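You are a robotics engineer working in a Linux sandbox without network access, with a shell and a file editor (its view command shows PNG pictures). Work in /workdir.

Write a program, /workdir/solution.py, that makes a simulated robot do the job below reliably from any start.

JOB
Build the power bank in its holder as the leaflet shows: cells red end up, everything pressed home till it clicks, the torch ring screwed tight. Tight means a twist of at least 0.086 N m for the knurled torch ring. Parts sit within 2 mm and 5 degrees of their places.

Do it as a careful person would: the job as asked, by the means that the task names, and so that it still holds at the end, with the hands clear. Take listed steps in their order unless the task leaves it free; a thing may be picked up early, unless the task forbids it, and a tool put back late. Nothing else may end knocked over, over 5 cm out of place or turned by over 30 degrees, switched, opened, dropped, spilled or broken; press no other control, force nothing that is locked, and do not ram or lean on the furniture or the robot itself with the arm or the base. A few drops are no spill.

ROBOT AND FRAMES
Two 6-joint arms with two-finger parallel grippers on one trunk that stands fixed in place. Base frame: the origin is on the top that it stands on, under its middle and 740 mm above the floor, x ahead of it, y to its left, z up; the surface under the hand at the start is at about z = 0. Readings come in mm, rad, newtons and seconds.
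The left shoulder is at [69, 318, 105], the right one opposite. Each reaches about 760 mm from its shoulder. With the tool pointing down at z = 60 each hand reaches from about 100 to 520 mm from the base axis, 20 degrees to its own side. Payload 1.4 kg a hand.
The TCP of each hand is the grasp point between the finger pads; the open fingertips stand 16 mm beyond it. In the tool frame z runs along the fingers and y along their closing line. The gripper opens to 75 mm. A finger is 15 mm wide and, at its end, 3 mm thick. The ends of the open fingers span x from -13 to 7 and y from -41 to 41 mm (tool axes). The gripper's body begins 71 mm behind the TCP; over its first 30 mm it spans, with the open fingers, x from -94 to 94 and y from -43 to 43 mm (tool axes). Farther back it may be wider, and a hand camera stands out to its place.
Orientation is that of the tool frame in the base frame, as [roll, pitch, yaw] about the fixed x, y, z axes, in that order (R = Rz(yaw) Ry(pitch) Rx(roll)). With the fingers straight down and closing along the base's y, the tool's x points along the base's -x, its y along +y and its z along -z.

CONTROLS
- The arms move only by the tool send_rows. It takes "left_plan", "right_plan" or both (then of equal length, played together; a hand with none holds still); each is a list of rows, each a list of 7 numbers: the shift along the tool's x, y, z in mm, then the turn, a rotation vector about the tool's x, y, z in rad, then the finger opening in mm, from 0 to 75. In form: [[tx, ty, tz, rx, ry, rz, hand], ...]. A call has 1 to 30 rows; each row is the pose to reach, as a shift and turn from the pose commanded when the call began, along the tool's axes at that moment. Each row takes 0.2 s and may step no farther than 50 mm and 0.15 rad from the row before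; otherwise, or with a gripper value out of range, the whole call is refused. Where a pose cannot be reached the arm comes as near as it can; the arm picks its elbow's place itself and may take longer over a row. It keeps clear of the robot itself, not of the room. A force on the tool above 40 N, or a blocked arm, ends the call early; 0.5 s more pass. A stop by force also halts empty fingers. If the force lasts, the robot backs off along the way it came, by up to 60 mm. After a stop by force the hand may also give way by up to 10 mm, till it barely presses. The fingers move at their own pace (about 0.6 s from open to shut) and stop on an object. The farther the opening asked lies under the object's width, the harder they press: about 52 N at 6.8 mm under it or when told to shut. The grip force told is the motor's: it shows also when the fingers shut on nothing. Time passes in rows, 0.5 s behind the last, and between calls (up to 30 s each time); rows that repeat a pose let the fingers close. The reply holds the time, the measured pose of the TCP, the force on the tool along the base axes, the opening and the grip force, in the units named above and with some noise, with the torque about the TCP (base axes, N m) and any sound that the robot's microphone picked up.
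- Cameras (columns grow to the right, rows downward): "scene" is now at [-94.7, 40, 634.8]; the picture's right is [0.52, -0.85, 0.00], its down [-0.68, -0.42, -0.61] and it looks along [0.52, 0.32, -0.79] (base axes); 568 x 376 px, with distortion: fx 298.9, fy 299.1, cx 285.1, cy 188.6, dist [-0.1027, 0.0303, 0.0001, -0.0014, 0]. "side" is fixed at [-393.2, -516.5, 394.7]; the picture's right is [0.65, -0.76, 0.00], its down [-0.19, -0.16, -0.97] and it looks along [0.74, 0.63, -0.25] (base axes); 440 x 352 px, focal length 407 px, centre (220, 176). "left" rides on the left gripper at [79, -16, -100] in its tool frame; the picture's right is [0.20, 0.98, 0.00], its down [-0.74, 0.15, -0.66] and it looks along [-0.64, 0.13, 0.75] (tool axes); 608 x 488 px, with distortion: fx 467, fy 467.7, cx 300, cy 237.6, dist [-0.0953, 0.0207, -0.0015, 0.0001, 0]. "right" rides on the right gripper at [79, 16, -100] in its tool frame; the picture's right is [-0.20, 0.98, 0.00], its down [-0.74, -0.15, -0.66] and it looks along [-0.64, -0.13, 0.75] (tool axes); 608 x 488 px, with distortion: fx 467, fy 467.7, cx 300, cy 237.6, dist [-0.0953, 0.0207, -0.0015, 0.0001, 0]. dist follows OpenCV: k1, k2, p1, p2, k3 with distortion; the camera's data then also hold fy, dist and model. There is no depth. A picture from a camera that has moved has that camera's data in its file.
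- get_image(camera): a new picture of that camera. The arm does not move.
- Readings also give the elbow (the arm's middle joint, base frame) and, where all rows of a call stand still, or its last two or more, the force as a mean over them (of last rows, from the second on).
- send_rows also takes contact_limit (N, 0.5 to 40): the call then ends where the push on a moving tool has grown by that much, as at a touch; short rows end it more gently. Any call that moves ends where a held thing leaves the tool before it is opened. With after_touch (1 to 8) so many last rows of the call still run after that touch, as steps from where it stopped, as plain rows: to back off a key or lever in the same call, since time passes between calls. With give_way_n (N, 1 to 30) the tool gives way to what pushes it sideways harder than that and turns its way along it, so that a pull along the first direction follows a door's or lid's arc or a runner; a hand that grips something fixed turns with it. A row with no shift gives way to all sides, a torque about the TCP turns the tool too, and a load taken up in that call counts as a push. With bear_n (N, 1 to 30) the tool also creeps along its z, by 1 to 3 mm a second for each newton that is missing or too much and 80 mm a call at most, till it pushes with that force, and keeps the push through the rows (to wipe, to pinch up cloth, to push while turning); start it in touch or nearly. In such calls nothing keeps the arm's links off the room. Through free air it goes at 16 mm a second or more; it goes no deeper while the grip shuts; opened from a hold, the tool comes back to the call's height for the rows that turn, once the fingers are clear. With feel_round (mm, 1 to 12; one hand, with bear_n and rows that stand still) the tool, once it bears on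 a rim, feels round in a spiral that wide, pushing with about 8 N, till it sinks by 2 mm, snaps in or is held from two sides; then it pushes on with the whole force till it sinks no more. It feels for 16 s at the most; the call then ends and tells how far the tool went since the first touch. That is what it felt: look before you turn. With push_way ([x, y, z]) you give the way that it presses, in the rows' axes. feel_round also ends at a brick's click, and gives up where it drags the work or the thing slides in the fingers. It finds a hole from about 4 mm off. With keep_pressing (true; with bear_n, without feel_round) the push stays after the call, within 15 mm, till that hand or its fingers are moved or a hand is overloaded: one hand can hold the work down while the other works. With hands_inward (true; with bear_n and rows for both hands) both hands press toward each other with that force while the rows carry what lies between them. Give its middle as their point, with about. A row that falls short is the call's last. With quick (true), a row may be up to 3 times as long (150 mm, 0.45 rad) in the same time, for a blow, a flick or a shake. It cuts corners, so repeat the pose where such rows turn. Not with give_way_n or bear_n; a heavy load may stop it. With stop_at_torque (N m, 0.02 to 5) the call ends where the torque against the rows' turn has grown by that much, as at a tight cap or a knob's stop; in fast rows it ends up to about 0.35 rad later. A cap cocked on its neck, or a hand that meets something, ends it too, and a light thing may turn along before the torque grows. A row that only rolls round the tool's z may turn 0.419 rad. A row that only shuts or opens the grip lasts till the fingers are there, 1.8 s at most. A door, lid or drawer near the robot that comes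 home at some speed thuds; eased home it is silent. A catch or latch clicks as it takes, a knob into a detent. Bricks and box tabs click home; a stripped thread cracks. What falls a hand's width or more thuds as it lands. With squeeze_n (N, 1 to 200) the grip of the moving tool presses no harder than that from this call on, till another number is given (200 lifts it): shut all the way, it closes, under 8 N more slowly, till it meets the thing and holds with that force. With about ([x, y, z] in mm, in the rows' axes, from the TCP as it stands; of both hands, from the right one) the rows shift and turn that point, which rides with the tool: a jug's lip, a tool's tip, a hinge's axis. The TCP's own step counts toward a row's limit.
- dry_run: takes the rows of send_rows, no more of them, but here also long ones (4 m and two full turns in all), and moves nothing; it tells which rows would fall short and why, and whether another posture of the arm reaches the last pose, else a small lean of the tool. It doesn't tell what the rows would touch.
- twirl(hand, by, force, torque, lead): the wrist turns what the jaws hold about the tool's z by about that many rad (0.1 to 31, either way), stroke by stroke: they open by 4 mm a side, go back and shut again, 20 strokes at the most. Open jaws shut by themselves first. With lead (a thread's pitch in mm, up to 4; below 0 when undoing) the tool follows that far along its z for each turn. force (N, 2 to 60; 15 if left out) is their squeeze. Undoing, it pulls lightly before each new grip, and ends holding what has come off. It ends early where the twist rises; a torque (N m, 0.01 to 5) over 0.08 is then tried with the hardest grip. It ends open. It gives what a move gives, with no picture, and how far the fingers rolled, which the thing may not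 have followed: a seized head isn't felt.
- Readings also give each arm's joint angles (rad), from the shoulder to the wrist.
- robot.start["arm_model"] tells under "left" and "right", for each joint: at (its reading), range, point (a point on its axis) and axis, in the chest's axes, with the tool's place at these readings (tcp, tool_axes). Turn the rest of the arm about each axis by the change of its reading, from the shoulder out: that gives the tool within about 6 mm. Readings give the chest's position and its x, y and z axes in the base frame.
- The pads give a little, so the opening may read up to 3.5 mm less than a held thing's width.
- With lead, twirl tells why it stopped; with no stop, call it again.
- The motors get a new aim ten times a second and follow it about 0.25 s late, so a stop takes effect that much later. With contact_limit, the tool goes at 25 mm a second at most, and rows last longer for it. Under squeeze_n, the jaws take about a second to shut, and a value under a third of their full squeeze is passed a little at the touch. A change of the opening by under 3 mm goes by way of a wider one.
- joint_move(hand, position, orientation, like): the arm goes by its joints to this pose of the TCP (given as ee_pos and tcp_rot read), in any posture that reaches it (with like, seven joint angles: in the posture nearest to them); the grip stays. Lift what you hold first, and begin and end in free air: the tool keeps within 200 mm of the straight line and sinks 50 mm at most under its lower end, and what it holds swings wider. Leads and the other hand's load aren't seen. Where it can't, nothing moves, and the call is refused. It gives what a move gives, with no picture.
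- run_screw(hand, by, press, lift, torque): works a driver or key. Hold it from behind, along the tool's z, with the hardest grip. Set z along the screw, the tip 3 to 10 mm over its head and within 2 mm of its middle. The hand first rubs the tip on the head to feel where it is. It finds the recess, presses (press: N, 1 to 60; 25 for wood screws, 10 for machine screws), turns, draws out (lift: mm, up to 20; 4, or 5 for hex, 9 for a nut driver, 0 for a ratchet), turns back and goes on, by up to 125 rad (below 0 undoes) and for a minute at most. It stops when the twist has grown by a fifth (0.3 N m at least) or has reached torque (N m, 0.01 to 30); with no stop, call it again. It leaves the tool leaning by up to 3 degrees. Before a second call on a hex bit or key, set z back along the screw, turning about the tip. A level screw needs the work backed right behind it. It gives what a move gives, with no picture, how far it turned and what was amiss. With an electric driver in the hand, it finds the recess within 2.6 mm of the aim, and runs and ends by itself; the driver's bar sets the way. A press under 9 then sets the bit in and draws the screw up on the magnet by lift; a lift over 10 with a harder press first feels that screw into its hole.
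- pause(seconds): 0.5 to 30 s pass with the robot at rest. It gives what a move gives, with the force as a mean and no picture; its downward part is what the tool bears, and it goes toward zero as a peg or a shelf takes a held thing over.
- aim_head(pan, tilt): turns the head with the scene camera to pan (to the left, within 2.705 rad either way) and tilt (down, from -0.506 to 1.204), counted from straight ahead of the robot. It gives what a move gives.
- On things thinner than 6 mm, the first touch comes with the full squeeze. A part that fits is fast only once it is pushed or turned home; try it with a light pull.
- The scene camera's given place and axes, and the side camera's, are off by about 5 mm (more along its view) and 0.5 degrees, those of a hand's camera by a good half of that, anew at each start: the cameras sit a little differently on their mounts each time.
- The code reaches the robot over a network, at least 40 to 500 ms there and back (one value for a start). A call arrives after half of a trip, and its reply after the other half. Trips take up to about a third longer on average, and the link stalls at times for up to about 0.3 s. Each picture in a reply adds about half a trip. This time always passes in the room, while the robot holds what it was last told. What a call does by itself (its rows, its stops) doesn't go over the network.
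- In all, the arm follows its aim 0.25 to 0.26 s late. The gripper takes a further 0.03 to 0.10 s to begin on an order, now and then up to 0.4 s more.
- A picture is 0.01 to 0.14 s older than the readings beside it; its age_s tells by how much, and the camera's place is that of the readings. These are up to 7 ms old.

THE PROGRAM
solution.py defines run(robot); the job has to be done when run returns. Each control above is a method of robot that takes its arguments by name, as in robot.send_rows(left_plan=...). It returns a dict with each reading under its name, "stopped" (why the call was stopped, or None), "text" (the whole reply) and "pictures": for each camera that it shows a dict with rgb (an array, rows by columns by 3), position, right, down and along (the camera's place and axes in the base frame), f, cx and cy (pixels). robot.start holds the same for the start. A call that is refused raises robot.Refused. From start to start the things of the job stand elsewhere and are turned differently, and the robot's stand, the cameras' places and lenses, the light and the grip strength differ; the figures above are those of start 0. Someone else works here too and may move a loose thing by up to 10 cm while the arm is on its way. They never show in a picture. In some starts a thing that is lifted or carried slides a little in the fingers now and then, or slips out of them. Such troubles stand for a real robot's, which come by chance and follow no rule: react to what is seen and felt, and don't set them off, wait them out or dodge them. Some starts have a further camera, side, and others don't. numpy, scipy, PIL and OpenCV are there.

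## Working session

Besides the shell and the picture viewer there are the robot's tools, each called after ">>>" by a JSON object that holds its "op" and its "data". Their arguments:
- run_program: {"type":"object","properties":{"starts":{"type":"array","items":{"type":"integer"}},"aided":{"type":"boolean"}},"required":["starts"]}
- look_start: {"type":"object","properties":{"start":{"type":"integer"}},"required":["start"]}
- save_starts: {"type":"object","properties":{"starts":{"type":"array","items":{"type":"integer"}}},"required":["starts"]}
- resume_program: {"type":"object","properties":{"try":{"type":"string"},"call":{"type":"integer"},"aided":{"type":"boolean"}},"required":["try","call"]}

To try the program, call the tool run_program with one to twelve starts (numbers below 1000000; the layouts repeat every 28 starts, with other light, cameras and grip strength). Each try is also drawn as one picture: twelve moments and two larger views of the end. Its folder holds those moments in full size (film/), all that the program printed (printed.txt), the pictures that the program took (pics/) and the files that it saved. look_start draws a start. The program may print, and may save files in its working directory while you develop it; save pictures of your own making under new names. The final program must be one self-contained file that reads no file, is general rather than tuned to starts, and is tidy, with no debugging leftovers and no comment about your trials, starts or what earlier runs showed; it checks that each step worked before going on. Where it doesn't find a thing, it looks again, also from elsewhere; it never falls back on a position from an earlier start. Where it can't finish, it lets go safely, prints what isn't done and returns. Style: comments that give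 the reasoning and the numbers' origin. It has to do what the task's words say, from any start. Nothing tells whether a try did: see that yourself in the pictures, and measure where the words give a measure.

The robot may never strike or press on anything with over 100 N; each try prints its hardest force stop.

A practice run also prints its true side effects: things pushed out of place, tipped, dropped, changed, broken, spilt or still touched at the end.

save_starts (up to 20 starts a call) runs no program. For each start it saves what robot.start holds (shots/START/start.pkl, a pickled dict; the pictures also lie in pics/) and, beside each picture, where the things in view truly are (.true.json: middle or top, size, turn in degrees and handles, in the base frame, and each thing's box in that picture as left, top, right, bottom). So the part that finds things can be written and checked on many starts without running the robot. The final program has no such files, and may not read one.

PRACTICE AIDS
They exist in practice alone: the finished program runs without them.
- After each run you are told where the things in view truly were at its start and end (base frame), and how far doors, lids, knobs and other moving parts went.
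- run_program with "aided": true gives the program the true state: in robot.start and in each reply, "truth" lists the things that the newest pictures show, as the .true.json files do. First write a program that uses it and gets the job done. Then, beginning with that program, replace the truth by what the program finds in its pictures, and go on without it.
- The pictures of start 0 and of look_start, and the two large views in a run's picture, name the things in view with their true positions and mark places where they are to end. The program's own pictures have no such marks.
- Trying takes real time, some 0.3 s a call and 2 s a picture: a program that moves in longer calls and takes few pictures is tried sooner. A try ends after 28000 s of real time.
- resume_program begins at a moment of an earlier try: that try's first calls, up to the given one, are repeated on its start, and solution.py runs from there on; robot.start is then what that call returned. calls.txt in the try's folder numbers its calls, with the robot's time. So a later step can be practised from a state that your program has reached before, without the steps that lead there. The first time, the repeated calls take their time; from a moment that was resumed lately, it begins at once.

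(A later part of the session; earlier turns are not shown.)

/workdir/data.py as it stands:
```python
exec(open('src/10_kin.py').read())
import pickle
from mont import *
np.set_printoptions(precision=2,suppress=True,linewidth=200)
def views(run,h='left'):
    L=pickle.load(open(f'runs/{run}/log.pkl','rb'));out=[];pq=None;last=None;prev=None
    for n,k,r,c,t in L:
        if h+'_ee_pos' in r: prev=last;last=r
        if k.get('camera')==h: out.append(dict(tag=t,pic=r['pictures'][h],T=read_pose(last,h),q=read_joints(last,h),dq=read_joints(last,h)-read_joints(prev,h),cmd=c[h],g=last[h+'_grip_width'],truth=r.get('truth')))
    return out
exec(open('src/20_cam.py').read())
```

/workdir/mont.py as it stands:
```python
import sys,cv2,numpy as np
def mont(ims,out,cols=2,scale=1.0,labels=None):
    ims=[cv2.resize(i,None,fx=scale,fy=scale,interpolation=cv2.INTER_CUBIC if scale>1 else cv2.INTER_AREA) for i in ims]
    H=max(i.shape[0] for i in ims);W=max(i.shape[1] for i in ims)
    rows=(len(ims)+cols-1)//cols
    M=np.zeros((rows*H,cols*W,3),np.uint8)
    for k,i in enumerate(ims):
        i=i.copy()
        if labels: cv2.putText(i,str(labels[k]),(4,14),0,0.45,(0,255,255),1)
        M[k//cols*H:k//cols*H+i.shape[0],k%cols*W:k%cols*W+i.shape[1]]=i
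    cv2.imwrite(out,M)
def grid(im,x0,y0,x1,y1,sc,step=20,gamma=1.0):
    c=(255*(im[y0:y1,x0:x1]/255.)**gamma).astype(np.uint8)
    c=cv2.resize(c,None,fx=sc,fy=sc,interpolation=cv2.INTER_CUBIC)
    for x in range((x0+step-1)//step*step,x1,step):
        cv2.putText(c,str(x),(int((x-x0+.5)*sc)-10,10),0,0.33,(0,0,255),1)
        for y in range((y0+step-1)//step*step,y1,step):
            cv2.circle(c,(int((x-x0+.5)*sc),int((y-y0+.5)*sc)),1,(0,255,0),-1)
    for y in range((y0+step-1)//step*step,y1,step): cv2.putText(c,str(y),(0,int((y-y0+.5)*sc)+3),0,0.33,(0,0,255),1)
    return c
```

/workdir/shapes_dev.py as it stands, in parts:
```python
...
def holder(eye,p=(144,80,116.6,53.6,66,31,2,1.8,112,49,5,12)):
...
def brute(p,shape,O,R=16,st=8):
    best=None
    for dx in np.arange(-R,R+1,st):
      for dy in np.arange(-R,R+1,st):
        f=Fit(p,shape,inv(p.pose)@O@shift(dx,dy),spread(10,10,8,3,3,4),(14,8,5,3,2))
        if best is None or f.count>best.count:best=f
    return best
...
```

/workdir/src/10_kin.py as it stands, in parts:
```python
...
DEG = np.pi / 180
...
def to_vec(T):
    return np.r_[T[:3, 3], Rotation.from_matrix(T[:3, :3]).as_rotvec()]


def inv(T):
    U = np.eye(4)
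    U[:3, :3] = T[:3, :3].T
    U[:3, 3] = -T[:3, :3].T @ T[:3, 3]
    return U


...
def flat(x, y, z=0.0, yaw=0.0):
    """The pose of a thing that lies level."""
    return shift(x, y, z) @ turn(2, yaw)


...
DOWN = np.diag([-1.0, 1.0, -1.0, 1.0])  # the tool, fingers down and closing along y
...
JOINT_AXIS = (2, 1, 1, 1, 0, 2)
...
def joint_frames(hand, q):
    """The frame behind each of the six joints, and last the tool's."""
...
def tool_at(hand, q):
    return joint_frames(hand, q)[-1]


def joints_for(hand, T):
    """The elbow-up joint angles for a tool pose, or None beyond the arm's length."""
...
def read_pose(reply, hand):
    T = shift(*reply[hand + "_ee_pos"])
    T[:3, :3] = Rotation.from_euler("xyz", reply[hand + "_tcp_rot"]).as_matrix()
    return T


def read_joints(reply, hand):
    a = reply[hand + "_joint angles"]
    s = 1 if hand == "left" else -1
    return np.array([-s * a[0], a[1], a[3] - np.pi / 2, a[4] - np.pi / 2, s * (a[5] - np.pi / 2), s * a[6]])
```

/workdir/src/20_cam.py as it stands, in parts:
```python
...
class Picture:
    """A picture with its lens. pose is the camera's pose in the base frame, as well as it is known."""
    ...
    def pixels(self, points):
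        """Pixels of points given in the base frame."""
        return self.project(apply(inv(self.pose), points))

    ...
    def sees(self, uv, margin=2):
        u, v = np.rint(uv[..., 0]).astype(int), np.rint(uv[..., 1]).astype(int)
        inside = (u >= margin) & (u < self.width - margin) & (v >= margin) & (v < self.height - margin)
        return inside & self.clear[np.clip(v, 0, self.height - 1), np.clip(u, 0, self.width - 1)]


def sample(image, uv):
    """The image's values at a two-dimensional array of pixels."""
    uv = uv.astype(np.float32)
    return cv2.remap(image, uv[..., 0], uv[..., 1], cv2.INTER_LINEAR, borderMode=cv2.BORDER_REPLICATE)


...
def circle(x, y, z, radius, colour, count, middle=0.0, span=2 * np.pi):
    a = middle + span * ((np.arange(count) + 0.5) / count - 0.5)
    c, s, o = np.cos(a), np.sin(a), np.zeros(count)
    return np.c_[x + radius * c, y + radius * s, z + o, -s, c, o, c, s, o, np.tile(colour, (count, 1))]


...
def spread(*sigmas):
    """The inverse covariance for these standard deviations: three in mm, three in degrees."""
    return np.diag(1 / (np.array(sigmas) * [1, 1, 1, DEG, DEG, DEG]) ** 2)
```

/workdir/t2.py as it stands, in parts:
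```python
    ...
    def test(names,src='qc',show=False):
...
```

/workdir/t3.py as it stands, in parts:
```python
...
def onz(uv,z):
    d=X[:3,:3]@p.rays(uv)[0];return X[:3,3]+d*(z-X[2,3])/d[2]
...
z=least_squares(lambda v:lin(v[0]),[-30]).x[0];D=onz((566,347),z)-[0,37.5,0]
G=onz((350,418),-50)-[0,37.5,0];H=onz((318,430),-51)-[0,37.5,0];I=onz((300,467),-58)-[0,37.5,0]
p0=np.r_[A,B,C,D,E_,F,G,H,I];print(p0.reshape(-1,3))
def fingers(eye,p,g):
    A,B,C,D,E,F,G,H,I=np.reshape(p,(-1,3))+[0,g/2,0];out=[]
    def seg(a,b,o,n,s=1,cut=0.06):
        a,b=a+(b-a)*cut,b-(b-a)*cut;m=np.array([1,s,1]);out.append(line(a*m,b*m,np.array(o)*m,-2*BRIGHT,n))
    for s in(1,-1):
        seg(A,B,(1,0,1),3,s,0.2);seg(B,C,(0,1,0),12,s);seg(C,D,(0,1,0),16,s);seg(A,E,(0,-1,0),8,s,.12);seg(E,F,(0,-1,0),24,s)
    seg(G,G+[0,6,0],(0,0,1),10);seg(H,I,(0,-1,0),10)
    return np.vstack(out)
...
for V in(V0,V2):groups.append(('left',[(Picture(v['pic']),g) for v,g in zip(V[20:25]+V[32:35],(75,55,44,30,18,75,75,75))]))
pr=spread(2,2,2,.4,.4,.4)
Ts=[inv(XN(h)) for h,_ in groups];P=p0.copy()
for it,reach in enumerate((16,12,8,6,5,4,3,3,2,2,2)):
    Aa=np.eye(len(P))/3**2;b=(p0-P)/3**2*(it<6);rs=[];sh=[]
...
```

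View /workdir/v/a.png

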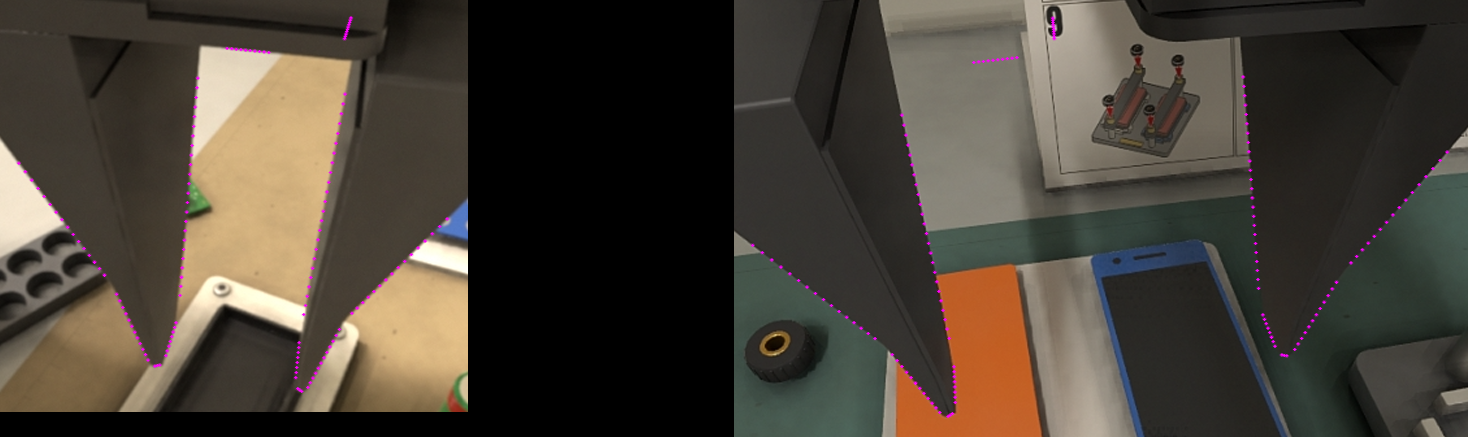

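```bash
cd /workdir; python3 - <<'E'
s=open('t3.py').read()
s=s.replace("seg(G,G+[0,6,0],(0,0,1),10);seg(H,I,(0,-1,0),10)","k=1 if h=='left' else -1;seg(G,G+[0,6,0],(0,0,1),10,k);seg(H,I,(0,-1,0),10,k)")
s=s.replace("G=onz((350,418),-50)-[0,37.5,0];H=onz((318,430),-51)-[0,37.5,0];I=onz((300,467),-58)","G=onz((350,418),-67)-[0,37.5,0];H=onz((318,430),-68)-[0,37.5,0];I=onz((300,467),-73)")
s=s.replace("(16,12,8,6,5,4,3,3,2,2,2)","(20,16,12,8,6,5,4,3,3,2,2,2,2,2)").replace("spread(2,2,2,.4,.4,.4)","spread(2,2,3,.3,.3,.3)")
open('t3.py','w').write(s)
E
python3 t3.py | tail -22
cat > dev/fric.py <<'E'
import pickle
LOG=[]
def run(robot):
    rng=np.random.default_rng(0)
    def call(n,**k):
        r=getattr(robot,n)(**k); r.pop('text',None); LOG.append((n,k,r,{h:cmd[h].copy() for h in cmd},tag[0])); return r
    tag=['']
    cmd={};h='left'
    def sync(h,T):
        cmd[h]=T
        return call('joint_move',hand=h,position=[float(v) for v in T[:3,3]],orientation=[float(v) for v in Rotation.from_matrix(T[:3,:3]).as_euler('xyz')])
    def rows(qs,g=75):
        part=[tool_at(h,q) for q in qs]
        plan=[[*map(float,to_vec(inv(cmd[h])@T)),g] for T in part]; cmd[h]=part[-1]
        return call('send_rows',**{h+'_plan':plan})
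    def go(q1):
        q=joints_for(h,cmd[h]);n=int(abs(q1-q).max()/0.07)+1
        return rows([q+(q1-q)*i/n for i in range(1,n+1)])
    st=robot.start
    LOG.append(('start',{},st,{},''))
    T=read_pose(st,h); sync(h,flat(T[0,3],T[1,3],140)@DOWN)
    go(joints_for(h,flat(320,325,140,90*DEG)@DOWN))
    q0=joints_for(h,flat(320,325,90,90*DEG)@DOWN);go(q0)
    tag[0]='hyst'
    sg=np.array([1,1,-1,1,-1,1])
    for a in np.r_[np.arange(0,1.55,.15),np.arange(1.35,-1.55,-.15),np.arange(-1.35,0.9,.15)]:
        rows([q0+sg*a*DEG]); call('get_image',camera=h)
    for name,amps,rep in(('d1',np.linspace(1.4,0.4,8),1),('d2',np.linspace(1.0,0.3,6),2),('d3',np.linspace(2,0.4,14),1)):
        for k in range(5):
            tag[0]='away';q=q0+rng.normal(0,1,6)*DEG;go(q+rng.normal(0,2,6)*DEG)
            tag[0]=name;rows([q+sg*a*DEG*(-1)**i for i,a in enumerate(amps) for _ in range(rep)]+[q])
    pickle.dump(LOG,open('log.pkl','wb'))
E
cat src/10_kin.py dev/fric.py > solution.py
```

```text
 [ 16.17 -33.3  -67.  ]
 [ 13.52 -37.56 -68.  ]
 [ 11.7  -39.91 -73.  ]]
20 0.86; 16 0.74; 12 0.41; 8 0.22; 6 0.2; 5 0.2; 4 0.17; 3 0.16; 3 0.15; 2 0.14; 2 0.14; 2 0.14; 2 0.14; 2 0.13; [[  4.5    0.25  16.6 ]
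 [  6.01   2.61  16.11]
 [  5.96   7.53 -11.52]
 [  6.13  20.48 -42.95]
 [ -7.8   -0.45  13.29]
 [-47.36   2.01 -31.2 ]
 [ 39.85 -33.89 -81.52]
 [ 13.85 -38.9  -70.74]
 [ 11.38 -38.88 -70.7 ]] [129. 115. 130. 121. 127.  99. 115.  98. 112. 108. 118. 100. 139. 115.  96. 107.  94. 109. 121. 122. 123. 107.  93. 111.  92.  96. 116.  77.  96. 105. 127. 104. 103. 120. 120.  95. 132. 128. 111.
  99. 124. 102. 118. 100. 127.  93. 128. 130. 126.  89. 113.  90. 116. 130. 130. 126. 115. 102.]
[ 0.05  0.42 -0.4   0.05  0.04  0.  ]
[1.15 1.53 2.83 0.17 0.27 0.16]
[-0.02 -0.57  0.37 -0.04  0.23 -0.04]
[1.32 1.4  3.25 0.3  0.33 0.28]
[[-0.59  2.84  0.33 -0.04 -0.05  0.35]
 [-0.35  2.53  0.55 -0.13 -0.14  0.35]
 [ 0.34  0.95  1.39  0.04  0.02  0.01]
 [-0.03  1.86  0.83  0.46  0.19  0.05]]
[0.02 0.02 0.02 0.01 0.01 0.01]
```

>>> {"op": "run_program", "data": {"starts": [0,2], "aided": true}}

```text
start 0: the program crashed; ended at 1 s after 2 calls; force stops 0; side effects: none; picture: runs/005_start0/film.png
truly, at the start (base frame, mm): blue contact plate middle [378.0, 539.0, 13.0], turned -83.0 degrees; red contact plate middle [451.0, 546.0, 13.0], turned -87.0 degrees; torch reflector middle [549.0, 168.0, 5.0], turned 77.0 degrees; grey cell spacer middle [184.0, 348.0, 5.0], turned -113.0 degrees; lithium cell middle [266.0, 230.0, 33.0], turned 7.0 degrees; lithium cell middle [261.0, 136.0, 37.0], turned -43.0 degrees; lithium cell middle [261.0, 96.0, 37.0], turned 4.0 degrees; lithium cell middle [261.0, 56.0, 37.0], turned 51.0 degrees; lithium cell middle [160.0, -40.0, 33.0], turned -10.0 degrees; lithium cell middle [404.0, 355.0, 33.0], turned 62.0 degrees; lithium cell middle [362.0, 174.0, 37.0], turned 68.0 degrees; lithium cell middle [373.0,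 136.0, 37.0], turned 115.0 degrees; lithium cell middle [385.0, 97.0, 37.0], turned 162.0 degrees; lithium cell middle [396.0, 59.0, 37.0], turned -151.0 degrees; orange cell spacer middle [156.0, 134.0, 8.0], turned 58.0 degrees; power bank board middle [198.0, 473.0, 7.0], turned 143.0 degrees
truly, at the end (base frame, mm): blue contact plate middle [378.0, 539.0, 13.0], turned -83.0 degrees; red contact plate middle [451.0, 546.0, 13.0], turned -87.0 degrees; torch reflector middle [549.0, 168.0, 5.0], turned 77.0 degrees; grey cell spacer middle [184.0, 348.0, 5.0], turned -113.0 degrees; lithium cell middle [266.0, 230.0, 33.0], turned 7.0 degrees; lithium cell middle [261.0, 136.0, 37.0], turned -43.0 degrees; lithium cell middle [261.0, 96.0, 37.0], turned 4.0 degrees; lithium cell middle [261.0, 56.0, 37.0], turned 51.0 degrees; lithium cell middle [160.0, -40.0, 33.0], turned -10.0 degrees; lithium cell middle [404.0, 355.0, 33.0], turned 62.0 degrees; lithium cell middle [362.0, 174.0, 37.0], turned 68.0 degrees; lithium cell middle [373.0, 136.0, 37.0], turned 115.0 degrees; lithium cell middle [385.0, 97.0, 37.0], turned 162.0 degrees; lithium cell middle [396.0, 59.0, 37.0], turned -151.0 degrees; orange cell spacer middle [156.0, 134.0, 8.0], turned 58.0 degrees; power bank board middle [198.0, 473.0, 7.0], turned 143.0 degrees
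Traceback (most recent call last):
  File "solution.py", line 156, in run
    go(joints_for(h,flat(320,325,140,90*DEG)@DOWN))
    ~~^^^^^^^^^^^^^^^^^^^^^^^^^^^^^^^^^^^^^^^^^^^^^
  File "solution.py", line 152, in go
    return rows([q+(q1-q)*i/n for i in range(1,n+1)])
  File "solution.py", line 149, in rows
    return call('send_rows',**{h+'_plan':plan})
  File "solution.py", line 140, in call
    r=getattr(robot,n)(**k); r.pop('text',None); LOG.append((n,k,r,{h:cmd[h].copy() for h in cmd},tag[0])); return r
Refused: the rows must be a list of 1 to 30 entries

start 2: the program crashed; ended at 99 s after 117 calls; force stops 0; side effects: none; picture: runs/005_start2/film.png
truly, at the start (base frame, mm): blue contact plate middle [312.0, 569.0, 13.0], turned -72.0 degrees; red contact plate middle [384.0, 589.0, 13.0], turned -76.0 degrees; torch reflector middle [209.0, -44.0, 5.0], turned -111.0 degrees; grey cell spacer middle [92.0, 533.0, 5.0], turned -103.0 degrees; lithium cell middle [130.0, 193.0, 37.0], turned -68.0 degrees; lithium cell middle [145.0, 156.0, 37.0], turned -21.0 degrees; lithium cell middle [160.0, 119.0, 37.0], turned 26.0 degrees; lithium cell middle [175.0, 81.0, 37.0], turned 73.0 degrees; lithium cell middle [355.0, 10.0, 33.0], turned 61.0 degrees; lithium cell middle [445.0, 313.0, 33.0], turned 32.0 degrees; lithium cell middle [444.0, 117.0, 33.0], turned -99.0 degrees; lithium cell middle [315.0, 143.0, 37.0], turned 100.0 degrees; lithium cell middle [317.0, 103.0, 37.0], turned 147.0 degrees; lithium cell middle [318.0, 63.0, 37.0], turned -166.0 degrees; orange cell spacer middle [390.0, 343.0, 8.0], turned -96.0 degrees; power bank board middle [193.0, 471.0, 7.0], turned -4.0 degrees
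truly, at the end (base frame, mm): blue contact plate middle [312.0, 569.0, 13.0], turned -72.0 degrees; red contact plate middle [384.0, 589.0, 13.0], turned -76.0 degrees; torch reflector middle [209.0, -44.0, 5.0], turned -111.0 degrees; grey cell spacer middle [92.0, 533.0, 5.0], turned -103.0 degrees; lithium cell middle [130.0, 193.0, 37.0], turned -68.0 degrees; lithium cell middle [145.0, 156.0, 37.0], turned -21.0 degrees; lithium cell middle [160.0, 119.0, 37.0], turned 26.0 degrees; lithium cell middle [175.0, 81.0, 37.0], turned 73.0 degrees; lithium cell middle [355.0, 10.0, 33.0], turned 61.0 degrees; lithium cell middle [445.0, 313.0, 33.0], turned 32.0 degrees; lithium cell middle [444.0, 117.0, 33.0], turned -99.0 degrees; lithium cell middle [315.0, 143.0, 37.0], turned 100.0 degrees; lithium cell middle [317.0, 103.0, 37.0], turned 147.0 degrees; lithium cell middle [318.0, 63.0, 37.0], turned -166.0 degrees; orange cell spacer middle [390.0, 343.0, 8.0], turned -96.0 degrees; power bank board middle [193.0, 471.0, 7.0], turned -4.0 degrees
Traceback (most recent call last):
  File "solution.py", line 165, in run
    tag[0]=name;rows([q+sg*a*DEG*(-1)**i for i,a in enumerate(amps) for _ in range(rep)]+[q])
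                ~~~~^^^^^^^^^^^^^^^^^^^^^^^^^^^^^^^^^^^^^^^^^^^^^^^^^^^^^^^^^^^^^^^^^^^^^^^^^
  File "solution.py", line 149, in rows
    return call('send_rows',**{h+'_plan':plan})
  File "solution.py", line 140, in call
    r=getattr(robot,n)(**k); r.pop('text',None); LOG.append((n,k,r,{h:cmd[h].copy() for h in cmd},tag[0])); return r
Refused: row 2 steps farther than a row can; nothing moved
```

```bash
cd /workdir; python3 - <<'E'
s=open('dev/fric.py').read()
s=s.replace("/0.07)+1","/0.1)+1").replace("np.linspace(2,0.4,14)","np.linspace(1.4,0.4,16)").replace("sg=np.array([1,1,-1,1,-1,1])","sg=np.array([1,1,-1,1,-1,-1])")
s=s.replace("def run(robot):","def run(robot):\n    try: run2(robot)\n    finally: pickle.dump(LOG,open('log.pkl','wb'))\ndef run2(robot):")
open('dev/fric.py','w').write(s)
E
cat src/10_kin.py dev/fric.py > solution.py
```

```text
(no output)
```

>>> {"op": "run_program", "data": {"starts": [2], "aided": true}}

```text
start 2: the program crashed; ended at 88 s after 112 calls; force stops 0; side effects: none; picture: runs/006_start2/film.png
truly, at the start (base frame, mm): blue contact plate middle [312.0, 569.0, 13.0], turned -72.0 degrees; red contact plate middle [384.0, 589.0, 13.0], turned -76.0 degrees; torch reflector middle [209.0, -44.0, 5.0], turned -111.0 degrees; grey cell spacer middle [92.0, 533.0, 5.0], turned -103.0 degrees; lithium cell middle [130.0, 193.0, 37.0], turned -68.0 degrees; lithium cell middle [145.0, 156.0, 37.0], turned -21.0 degrees; lithium cell middle [160.0, 119.0, 37.0], turned 26.0 degrees; lithium cell middle [175.0, 81.0, 37.0], turned 73.0 degrees; lithium cell middle [355.0, 10.0, 33.0], turned 61.0 degrees; lithium cell middle [445.0, 313.0, 33.0], turned 32.0 degrees; lithium cell middle [444.0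, 117.0, 33.0], turned -99.0 degrees; lithium cell middle [315.0, 143.0, 37.0], turned 100.0 degrees; lithium cell middle [317.0, 103.0, 37.0], turned 147.0 degrees; lithium cell middle [318.0, 63.0, 37.0], turned -166.0 degrees; orange cell spacer middle [390.0, 343.0, 8.0], turned -96.0 degrees; power bank board middle [193.0, 471.0, 7.0], turned -4.0 degrees
truly, at the end (base frame, mm): blue contact plate middle [312.0, 569.0, 13.0], turned -72.0 degrees; red contact plate middle [384.0, 589.0, 13.0], turned -76.0 degrees; torch reflector middle [209.0, -44.0, 5.0], turned -111.0 degrees; grey cell spacer middle [92.0, 533.0, 5.0], turned -103.0 degrees; lithium cell middle [130.0, 193.0, 37.0], turned -68.0 degrees; lithium cell middle [145.0, 156.0, 37.0], turned -21.0 degrees; lithium cell middle [160.0, 119.0, 37.0], turned 26.0 degrees; lithium cell middle [175.0, 81.0, 37.0], turned 73.0 degrees; lithium cell middle [355.0, 10.0, 33.0], turned 61.0 degrees; lithium cell middle [445.0, 313.0, 33.0], turned 32.0 degrees; lithium cell middle [444.0, 117.0, 33.0], turned -99.0 degrees; lithium cell middle [315.0, 143.0, 37.0], turned 100.0 degrees; lithium cell middle [317.0, 103.0, 37.0], turned 147.0 degrees; lithium cell middle [318.0, 63.0, 37.0], turned -166.0 degrees; orange cell spacer middle [390.0, 343.0, 8.0], turned -96.0 degrees; power bank board middle [193.0, 471.0, 7.0], turned -4.0 degrees
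Traceback (most recent call last):
  File "solution.py", line 138, in run
    try: run2(robot)
         ~~~~^^^^^^^
  File "solution.py", line 167, in run2
    tag[0]='away';q=q0+rng.normal(0,1,6)*DEG;go(q+rng.normal(0,2,6)*DEG)
                                             ~~^^^^^^^^^^^^^^^^^^^^^^^^^
  File "solution.py", line 155, in go
    return rows([q+(q1-q)*i/n for i in range(1,n+1)])
  File "solution.py", line 152, in rows
    return call('send_rows',**{h+'_plan':plan})
  File "solution.py", line 143, in call
    r=getattr(robot,n)(**k); r.pop('text',None); LOG.append((n,k,r,{h:cmd[h].copy() for h in cmd},tag[0])); return r
Refused: row 1 steps farther than a row can; nothing moved
```

```bash
cd /workdir; cat > t1.py <<'E'
from shapes_dev import *
import glob
run=sorted(glob.glob('runs/*'))[-1][5:]
L=pickle.load(open(f'runs/{run}/log.pkl','rb'))
V=views(run);q0=joints_for('left',V[0]['cmd'])
for v in V[::2]:
    print(((joints_for('left',v['cmd'])-q0)/DEG)[0].round(2),(v['q']-q0)/DEG*[1,1,-1,1,-1,-1])
for n,k,r,c,t in L:
    if t in('d1','d2','d3'): print(t,(read_joints(r,'left')-joints_for('left',c['left']))/DEG,read_pose(r,'left')[:3,3]-c['left'][:3,3])
E
python3 t1.py
```

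```text
0.0 [-0.14 -0.12  0.46  0.6   0.22  0.65]
0.3 [-0.14 -0.12  0.46  0.6   0.22  0.31]
0.6 [0.15 0.06 0.46 0.6  0.22 0.42]
0.9 [0.66 0.23 0.46 0.6  0.5  0.54]
1.2 [0.84 0.46 0.46 0.71 0.5  0.54]
1.5 [1.35 0.86 0.74 0.88 1.02 1.23]
1.2 [1.35 0.97 0.74 0.88 1.02 1.23]
0.9 [1.12 0.97 0.74 0.77 1.02 1.11]
0.6 [0.72 0.97 0.74 0.71 0.68 0.82]
0.3 [0.72 0.97 0.74 0.71 0.79 0.82]
0.0 [0.32 0.74 0.46 0.48 0.62 0.65]
-0.3 [0.26 0.63 0.34 0.48 0.5  0.54]
-0.6 [-0.25  0.06 -0.23 -0.09  0.22 -0.03]
-0.9 [-0.54 -0.35 -0.63 -0.43 -0.3  -0.55]
-1.2 [-0.65 -0.46 -0.63 -0.43 -0.41 -0.55]
-1.5 [-1.17 -0.92 -1.03 -0.89 -0.58 -0.84]
-1.2 [-1.17 -0.92 -1.03 -0.89 -0.7  -1.07]
-0.9 [-1.17 -0.92 -1.03 -0.89 -0.7  -1.07]
-0.6 [-0.88 -0.92 -1.03 -0.84 -0.58 -0.95]
-0.3 [-0.77 -0.75 -0.98 -0.61 -0.53 -0.95]
0.0 [-0.37 -0.63 -0.86 -0.61 -0.3  -0.67]
0.3 [-0.08  0.06 -0.17 -0.32 -0.13  0.02]
0.6 [ 0.26  0.17 -0.17 -0.32 -0.13  0.14]
d1 [ 0.02  0.07  0.11 -0.14  0.03  0.19] [ 0.18  0.24 -1.23]
d1 [-0.16  0.1   0.1  -0.1   0.15  0.01] [-0.19 -0.08 -0.63]
d1 [ 0.05  0.08  0.23 -0.09 -0.05 -0.19] [-0.86  0.06 -1.16]
d1 [-0.11  0.07  0.08 -0.09 -0.16  0.07] [-0.31 -1.04 -0.68]
d1 [ 0.01 -0.06  0.28 -0.09  0.02  0.12] [-1.15 -0.49 -1.28]
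d2 [ 0.07 -0.15  0.33 -0.11 -0.03  0.01] [-1.04  0.17 -0.84]
d2 [ 0.06 -0.01  0.24  0.03  0.16  0.02] [-0.96  0.16 -0.74]
d2 [-0.06 -0.06  0.17 -0.01  0.08  0.29] [-0.6  -0.38 -0.47]
```

```bash
cd /workdir; cat > t1.py <<'E'
from shapes_dev import *
V=views('006_start2');q0=joints_for('left',V[0]['cmd'])
P=np.array([148,79.09,115.18,53.12,66.1,29.6,2.55,1.78,109.8,47.63,6.16,12])*1.0125
sh=lambda e:holder(e,P)
pics=[Picture(v['pic']) for v in V];H=flat(318,332,12,-88*DEG)
f=brute(pics[0],sh,H);H=pics[0].pose@f.pose;print(f.share,np.sqrt(np.diag(np.linalg.inv(f.info)))*[1,1,1,57,57,57])
Xc=inv(V[0]['T'])@pics[0].pose;Xq=inv(tool_at('left',V[0]['q']))@pics[0].pose
R=[]
for v,p in zip(V,pics):
    f=Fit(p,sh,inv(p.pose)@H,spread(5,5,5,2,2,2))
    a=((joints_for('left',v['cmd'])-q0)/DEG)[0]
    qt=(joints_for('left',H@inv(f.pose)@inv(Xq))-q0)/DEG*[1,1,-1,1,-1,-1]
    e=[(C@f.pose)[:3,3]-H[:3,3] for C in(p.pose,v['T']@Xc,tool_at('left',v['q'])@Xq)]
    R.append(np.ravel(e))
    if 8<len(R)<40: print('%5.2f'%a,qt,*e)
R=np.array(R);print(np.diff(R,axis=0).std(0)/1.414)
E
python3 t1.py
```

```text
1.0 [0.23 0.04 0.16 0.21 0.2  0.05]
 1.20 [0.83 0.43 0.52 0.63 0.52 0.45] [-0.64 -0.22 -0.35] [-0.68  0.05 -0.03] [-0.88 -0.11 -0.35]
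 1.35 [1.38 0.81 0.6  0.63 1.05 1.07] [-1.42 -1.04 -0.3 ] [-1.35  0.07 -0.12] [-1.35 -0.37 -0.54]
 1.50 [1.41 0.78 0.68 0.65 1.07 1.14] [-1.24 -0.25 -0.36] [-1.43  0.06 -0.19] [-1.05 -0.36 -0.05]
 1.35 [1.44 0.88 0.7  0.65 1.1  1.16] [-1.14 -0.42 -0.34] [-1.1  -0.32 -0.17] [-1.19 -0.42 -0.19]
 1.20 [1.49 0.85 0.69 0.64 1.16 1.2 ] [-1.19 -0.42 -0.37] [-1.09 -0.23 -0.2 ] [-1.27 -0.43 -0.32]
 1.05 [1.49 0.89 0.74 0.67 1.16 1.18] [-0.79 -0.98 -0.26] [-0.59 -0.69 -0.12] [-0.53 -1.31 -0.39]
 0.90 [1.49 0.88 0.73 0.66 1.16 1.19] [-0.71 -1.24 -0.3 ] [-0.62 -0.98 -0.06] [-0.56 -1.29 -0.43]
 0.75 [1.47 0.86 0.72 0.66 1.15 1.18] [-0.01 -1.29 -0.1 ] [-0.13 -1.02  0.03] [-0.22 -1.41 -0.45]
 0.60 [1.05 0.88 0.74 0.67 0.89 0.85] [ 0.09 -1.25 -0.3 ] [-0.31 -0.7  -0.06] [-0.36 -0.72 -0.51]
 0.45 [1.09 0.92 0.77 0.69 0.93 0.9 ] [ 0.13 -1.28 -0.29] [-0.17 -0.89  0.06] [-0.27 -1.2  -0.41]
 0.30 [1.09 0.89 0.73 0.67 0.93 0.92] [ 0.15 -1.35 -0.27] [-0.24 -0.96 -0.02] [-0.18 -1.17 -0.39]
 0.15 [0.69 0.64 0.43 0.43 0.75 0.63] [ 0.05 -1.   -0.18] [ 0.31 -0.15  0.02] [-0.29 -0.68 -0.38]
 0.00 [0.76 0.68 0.44 0.44 0.82 0.71] [-0.05 -1.08 -0.14] [ 0.26 -0.87  0.04] [-0.19 -1.27 -0.34]
-0.15 [0.67 0.62 0.32 0.46 0.76 0.56] [-0.04 -1.06 -0.22] [ 0.   -0.79  0.07] [ 0.08 -1.02 -0.  ]
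-0.30 [0.5  0.62 0.3  0.45 0.55 0.48] [ 0.09 -0.94 -0.05] [-0.21 -0.8   0.16] [ 0.11 -0.88  0.1 ]
-0.45 [ 0.25  0.11 -0.21 -0.05  0.44  0.11] [ 0.09 -0.96  0.16] [-0.38 -0.92  0.12] [-0.07 -0.94 -0.04]
-0.60 [ 0.15  0.16 -0.16 -0.02  0.37 -0.  ] [ 0.19 -1.21  0.21] [ 0.17 -0.88  0.18] [ 0.26 -1.19  0.07]
-0.75 [-0.09  0.04 -0.29 -0.27  0.01 -0.48] [ 0.38 -1.3   0.06] [ 0.06 -0.99  0.39] [ 0.22 -1.18  0.28]
-0.90 [-0.12 -0.25 -0.56 -0.35 -0.14 -0.48] [ 0.4  -1.32  0.21] [ 0.45 -0.93  0.29] [ 0.34 -1.19  0.03]
-1.05 [-0.26 -0.27 -0.54 -0.32 -0.25 -0.48] [ 0.3  -1.15  0.19] [ 0.43 -0.96  0.29] [ 0.42 -1.03  0.31]
-1.20 [-0.31 -0.29 -0.55 -0.32 -0.28 -0.53] [ 0.32 -1.14  0.17] [ 0.45 -0.85  0.26] [ 0.45 -0.92  0.27]
-1.35 [-0.8  -0.83 -1.02 -0.89 -0.58 -0.83] [ 0.48 -1.47  0.4 ] [ 0.29 -0.95  0.38] [ 0.32 -1.64  0.32]
-1.50 [-0.82 -0.94 -1.13 -0.97 -0.58 -0.85] [ 0.41 -1.37  0.31] [ 0.33 -0.95  0.4 ] [ 0.36 -1.54  0.34]
-1.35 [-0.76 -0.87 -1.08 -0.93 -0.53 -0.82] [ 0.46 -1.4   0.37] [ 0.28 -0.98  0.35] [ 0.41 -1.57  0.39]
-1.20 [-0.74 -0.96 -1.16 -0.98 -0.5  -0.99] [ 0.31 -1.19  0.36] [ 0.14 -0.84  0.22] [ 0.35 -1.07  0.3 ]
-1.05 [-0.79 -0.93 -1.13 -0.96 -0.55 -1.03] [ 0.34 -1.15  0.29] [ 0.17 -0.83  0.23] [-0.34 -1.22 -0.17]
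-0.90 [-0.74 -0.87 -1.08 -0.92 -0.51 -0.98] [ 0.29 -1.21  0.4 ] [-0.   -0.88  0.24] [ 0.33 -1.1   0.32]
-0.75 [-0.75 -0.92 -1.12 -0.95 -0.52 -0.94] [-0.3  -0.4   0.12] [-0.26 -0.04  0.46] [-0.11 -0.36  0.33]
-0.60 [-0.77 -0.87 -1.06 -0.91 -0.54 -0.96] [-0.33 -0.4   0.08] [-0.2  -0.05  0.41] [-0.15 -0.37  0.28]
-0.45 [-0.85 -0.81 -0.98 -0.85 -0.62 -1.06] [-0.29 -0.28  0.17] [-0.26  0.07  0.4 ] [-0.29 -0.37  0.02]
-0.30 [-0.72 -0.63 -0.86 -0.74 -0.53 -0.94] [-0.54 -0.36  0.02] [-0.55 -0.09  0.32] [-1.21 -0.54 -0.03]
[0.16 0.19 0.08 0.23 0.18 0.07 0.24 0.21 0.15]
```

```bash
cd /workdir
cat > t1.py <<'E'
from data import *
ims=[]
for s in range(28):
    p=Picture(pickle.load(open(f'shots/{s}/start.pkl','rb'))['pictures']['scene'])
    Y,X=np.meshgrid(np.arange(1100,-600,-4.),np.arange(900,-150,-4.))
    uv=p.pixels(np.stack([X,Y,0*X],-1));im=sample(p.rgb,uv)*p.sees(uv)[...,None]
    im=np.ascontiguousarray(im[:,:,::-1])
    for y in range(-400,1001,200):
        for x in range(0,801,200): cv2.circle(im,((1100-y)//4,(900-x)//4),2 if y==0 else 1,(0,0,255),-1)
    ims.append(im)
mont(ims,'v/a.png',4,1,range(28))
E
python3 t1.py
```

```text
(no output)
```

View /workdir/v/a.png

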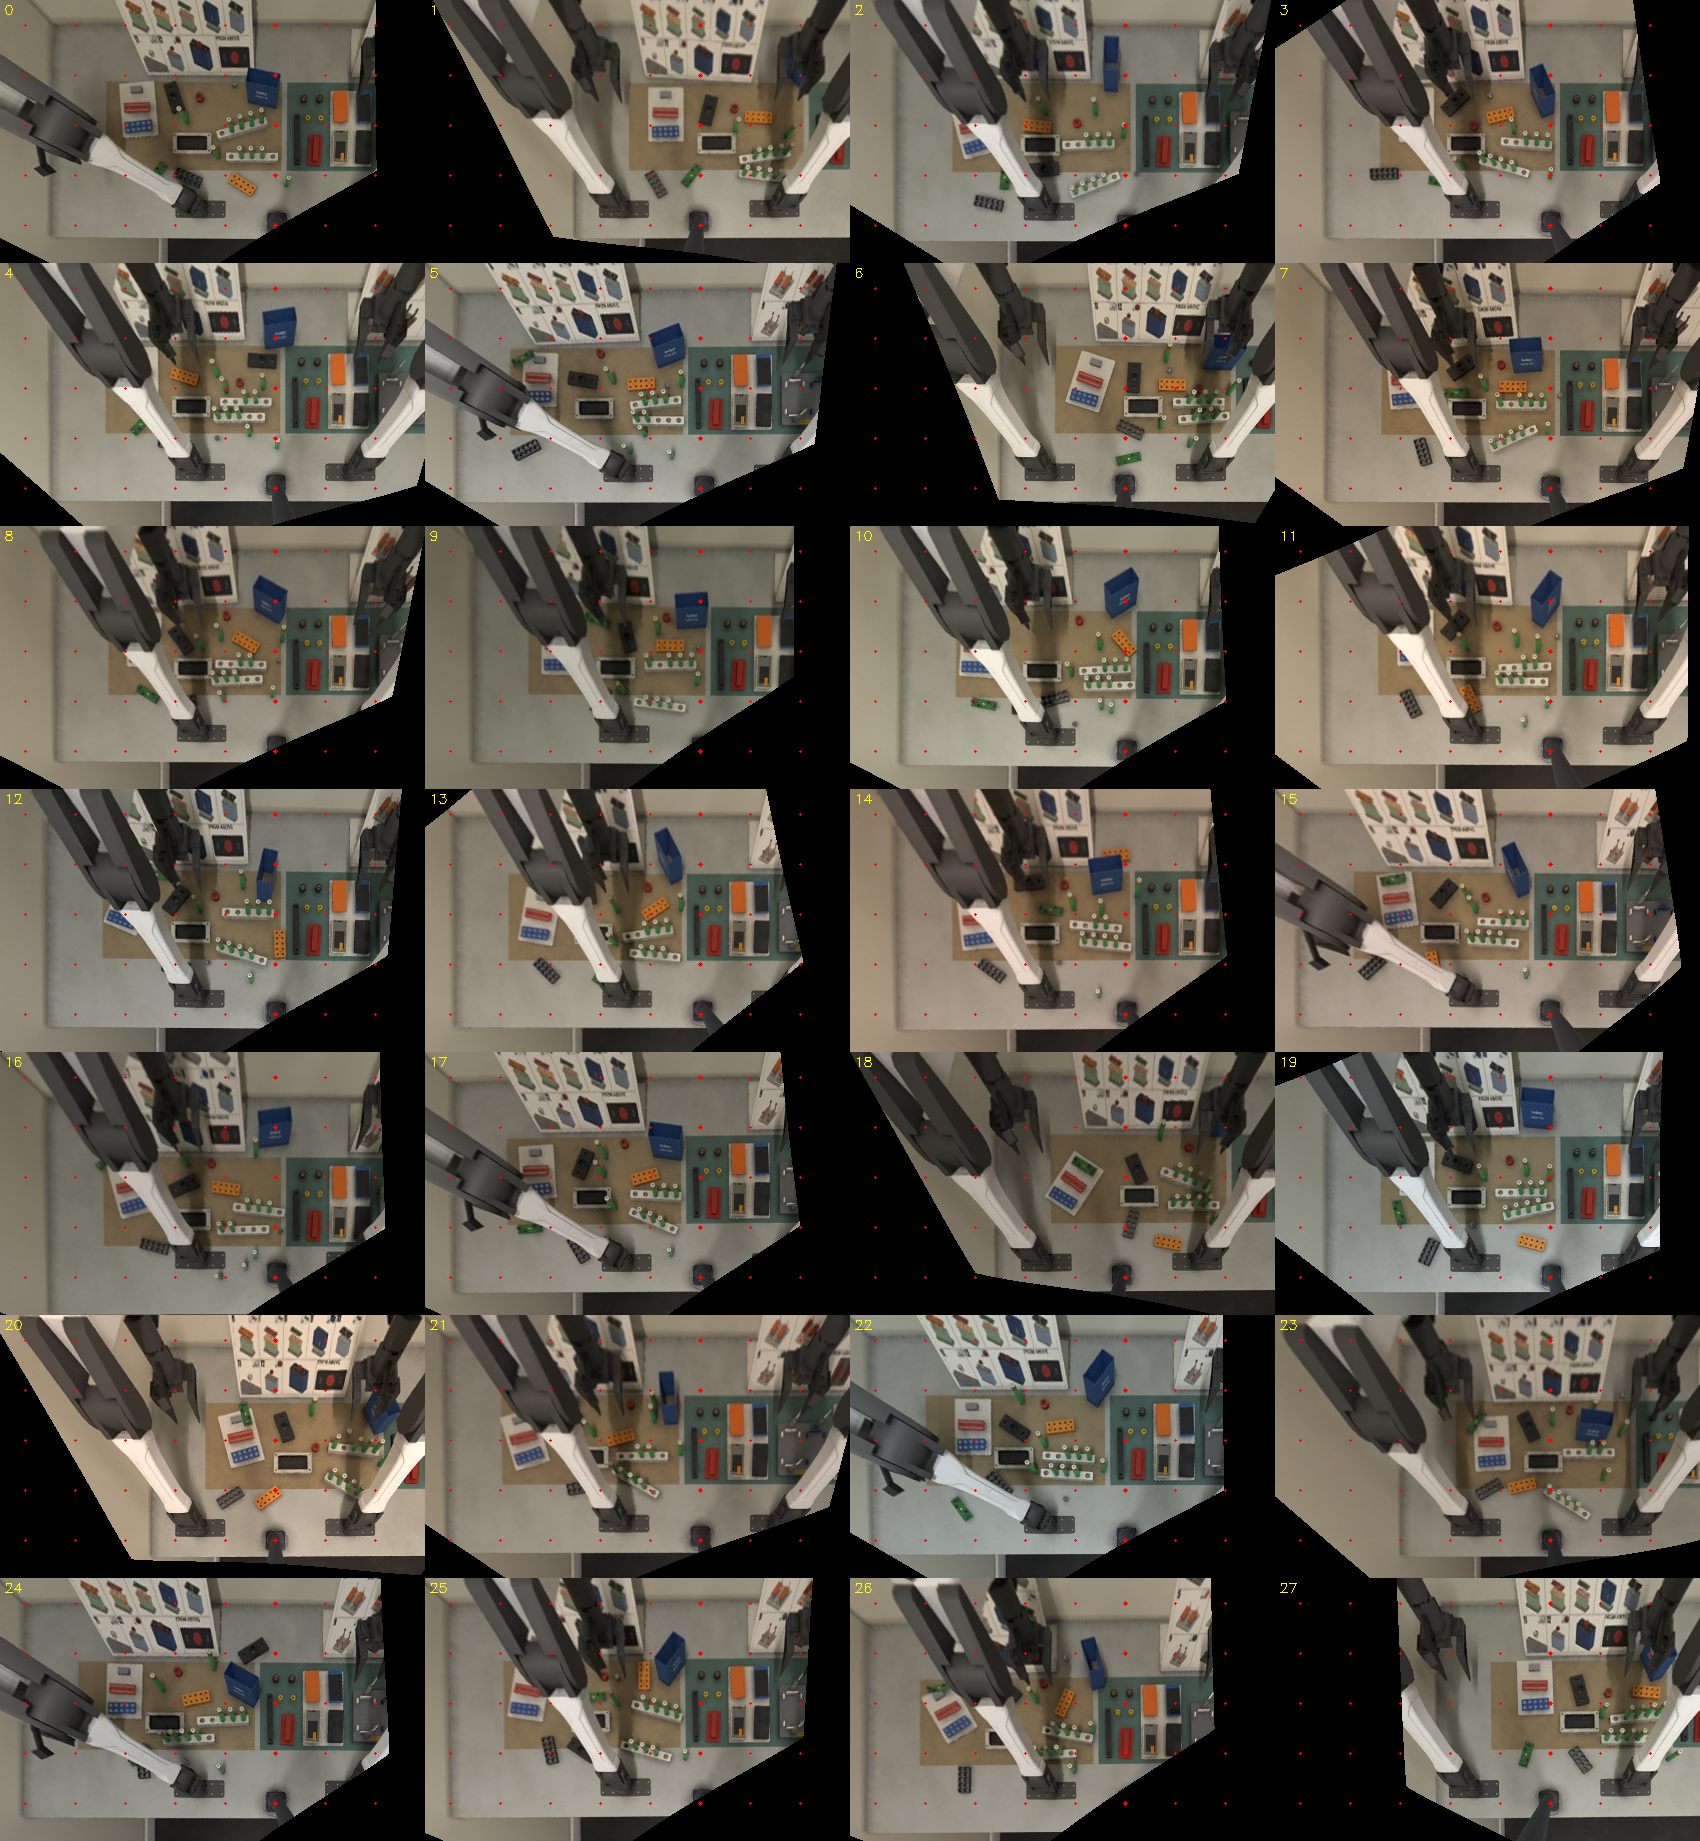

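```bash
cd /workdir; df -h . | tail -1; cat > t1.py <<'E'
from data import *
for run in('004_start0','004_start2'):
    A=[];B=[]
    for n,k,r,c,t in pickle.load(open(f'runs/{run}/log.pkl','rb'))[1:]:
        if 'left_plan' in k and not any('reach' in a for a in r):
            q=read_joints(r,'left');F=joint_frames('left',q)
            f=np.array(r['left_ft_force']);m=np.array(r['left_wrist_torque'])
            A.append(joints_for('left',c['left'])-q);B.append([-(np.cross(F[6][:3,3]-F[j][:3,3],f)/1000+m)@F[j][:3,JOINT_AXIS[j]] for j in range(6)])
    A=np.array(A)[:38];B=np.array(B)[:38]
    print(np.array([np.polyfit(A[:,j],B[:,j],1) for j in range(6)]).T,B.std(0)/A.std(0),B.std(0),[np.corrcoef(A[:,j],B[:,j])[0,1].round(2) for j in range(6)])
E
python3 t1.py
cat > dev/survey.py <<'E'
import pickle,os
def run(robot):
    cmd={};st=robot.start
    for h in('left','right'):
        T=read_pose(st,h);T=cmd[h]=flat(T[0,3],T[1,3],140)@DOWN
        robot.joint_move(hand=h,position=[float(v) for v in T[:3,3]],orientation=[float(v) for v in Rotation.from_matrix(T[:3,:3]).as_euler('xyz')])
    plan={}
    for h in cmd:
        q=joints_for(h,cmd[h]);q1=np.array([0,-50,5,-60,0,0])*DEG
        plan[h+'_plan']=[[*map(float,to_vec(inv(cmd[h])@tool_at(h,q+(q1-q)*i/22))),75] for i in range(1,23)]
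    r=robot.send_rows(**plan)
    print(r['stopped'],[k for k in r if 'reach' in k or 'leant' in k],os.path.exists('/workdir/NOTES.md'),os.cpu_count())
    for pan in(-0.55,0.1,0.75):
        robot.aim_head(pan=pan,tilt=0.98); robot.get_image(camera='scene')
E
cat src/10_kin.py dev/survey.py > solution.py
```

```text
/dev/vda        252G  1.8G   80G   3% /
[[  4.55  -1.93  67.74 -10.07  -1.3    5.17]
 [ -0.05   0.21   0.29   0.12  -0.05   0.01]] [ 48.98  41.   118.34  65.52  16.56  14.53] [0.24 0.36 0.98 0.65 0.15 0.1 ] [np.float64(0.09), np.float64(-0.05), np.float64(0.57), np.float64(-0.15), np.float64(-0.08), np.float64(0.36)]
[[ 35.33   1.8   80.71 -23.95  -9.93   5.71]
 [  0.05   0.23   0.35   0.15  -0.01   0.01]] [ 57.94  47.43 101.29  52.93  25.53  20.11] [0.27 0.43 1.06 0.61 0.19 0.11] [np.float64(0.61), np.float64(0.04), np.float64(0.8), np.float64(-0.45), np.float64(-0.39), np.float64(0.28)]
```

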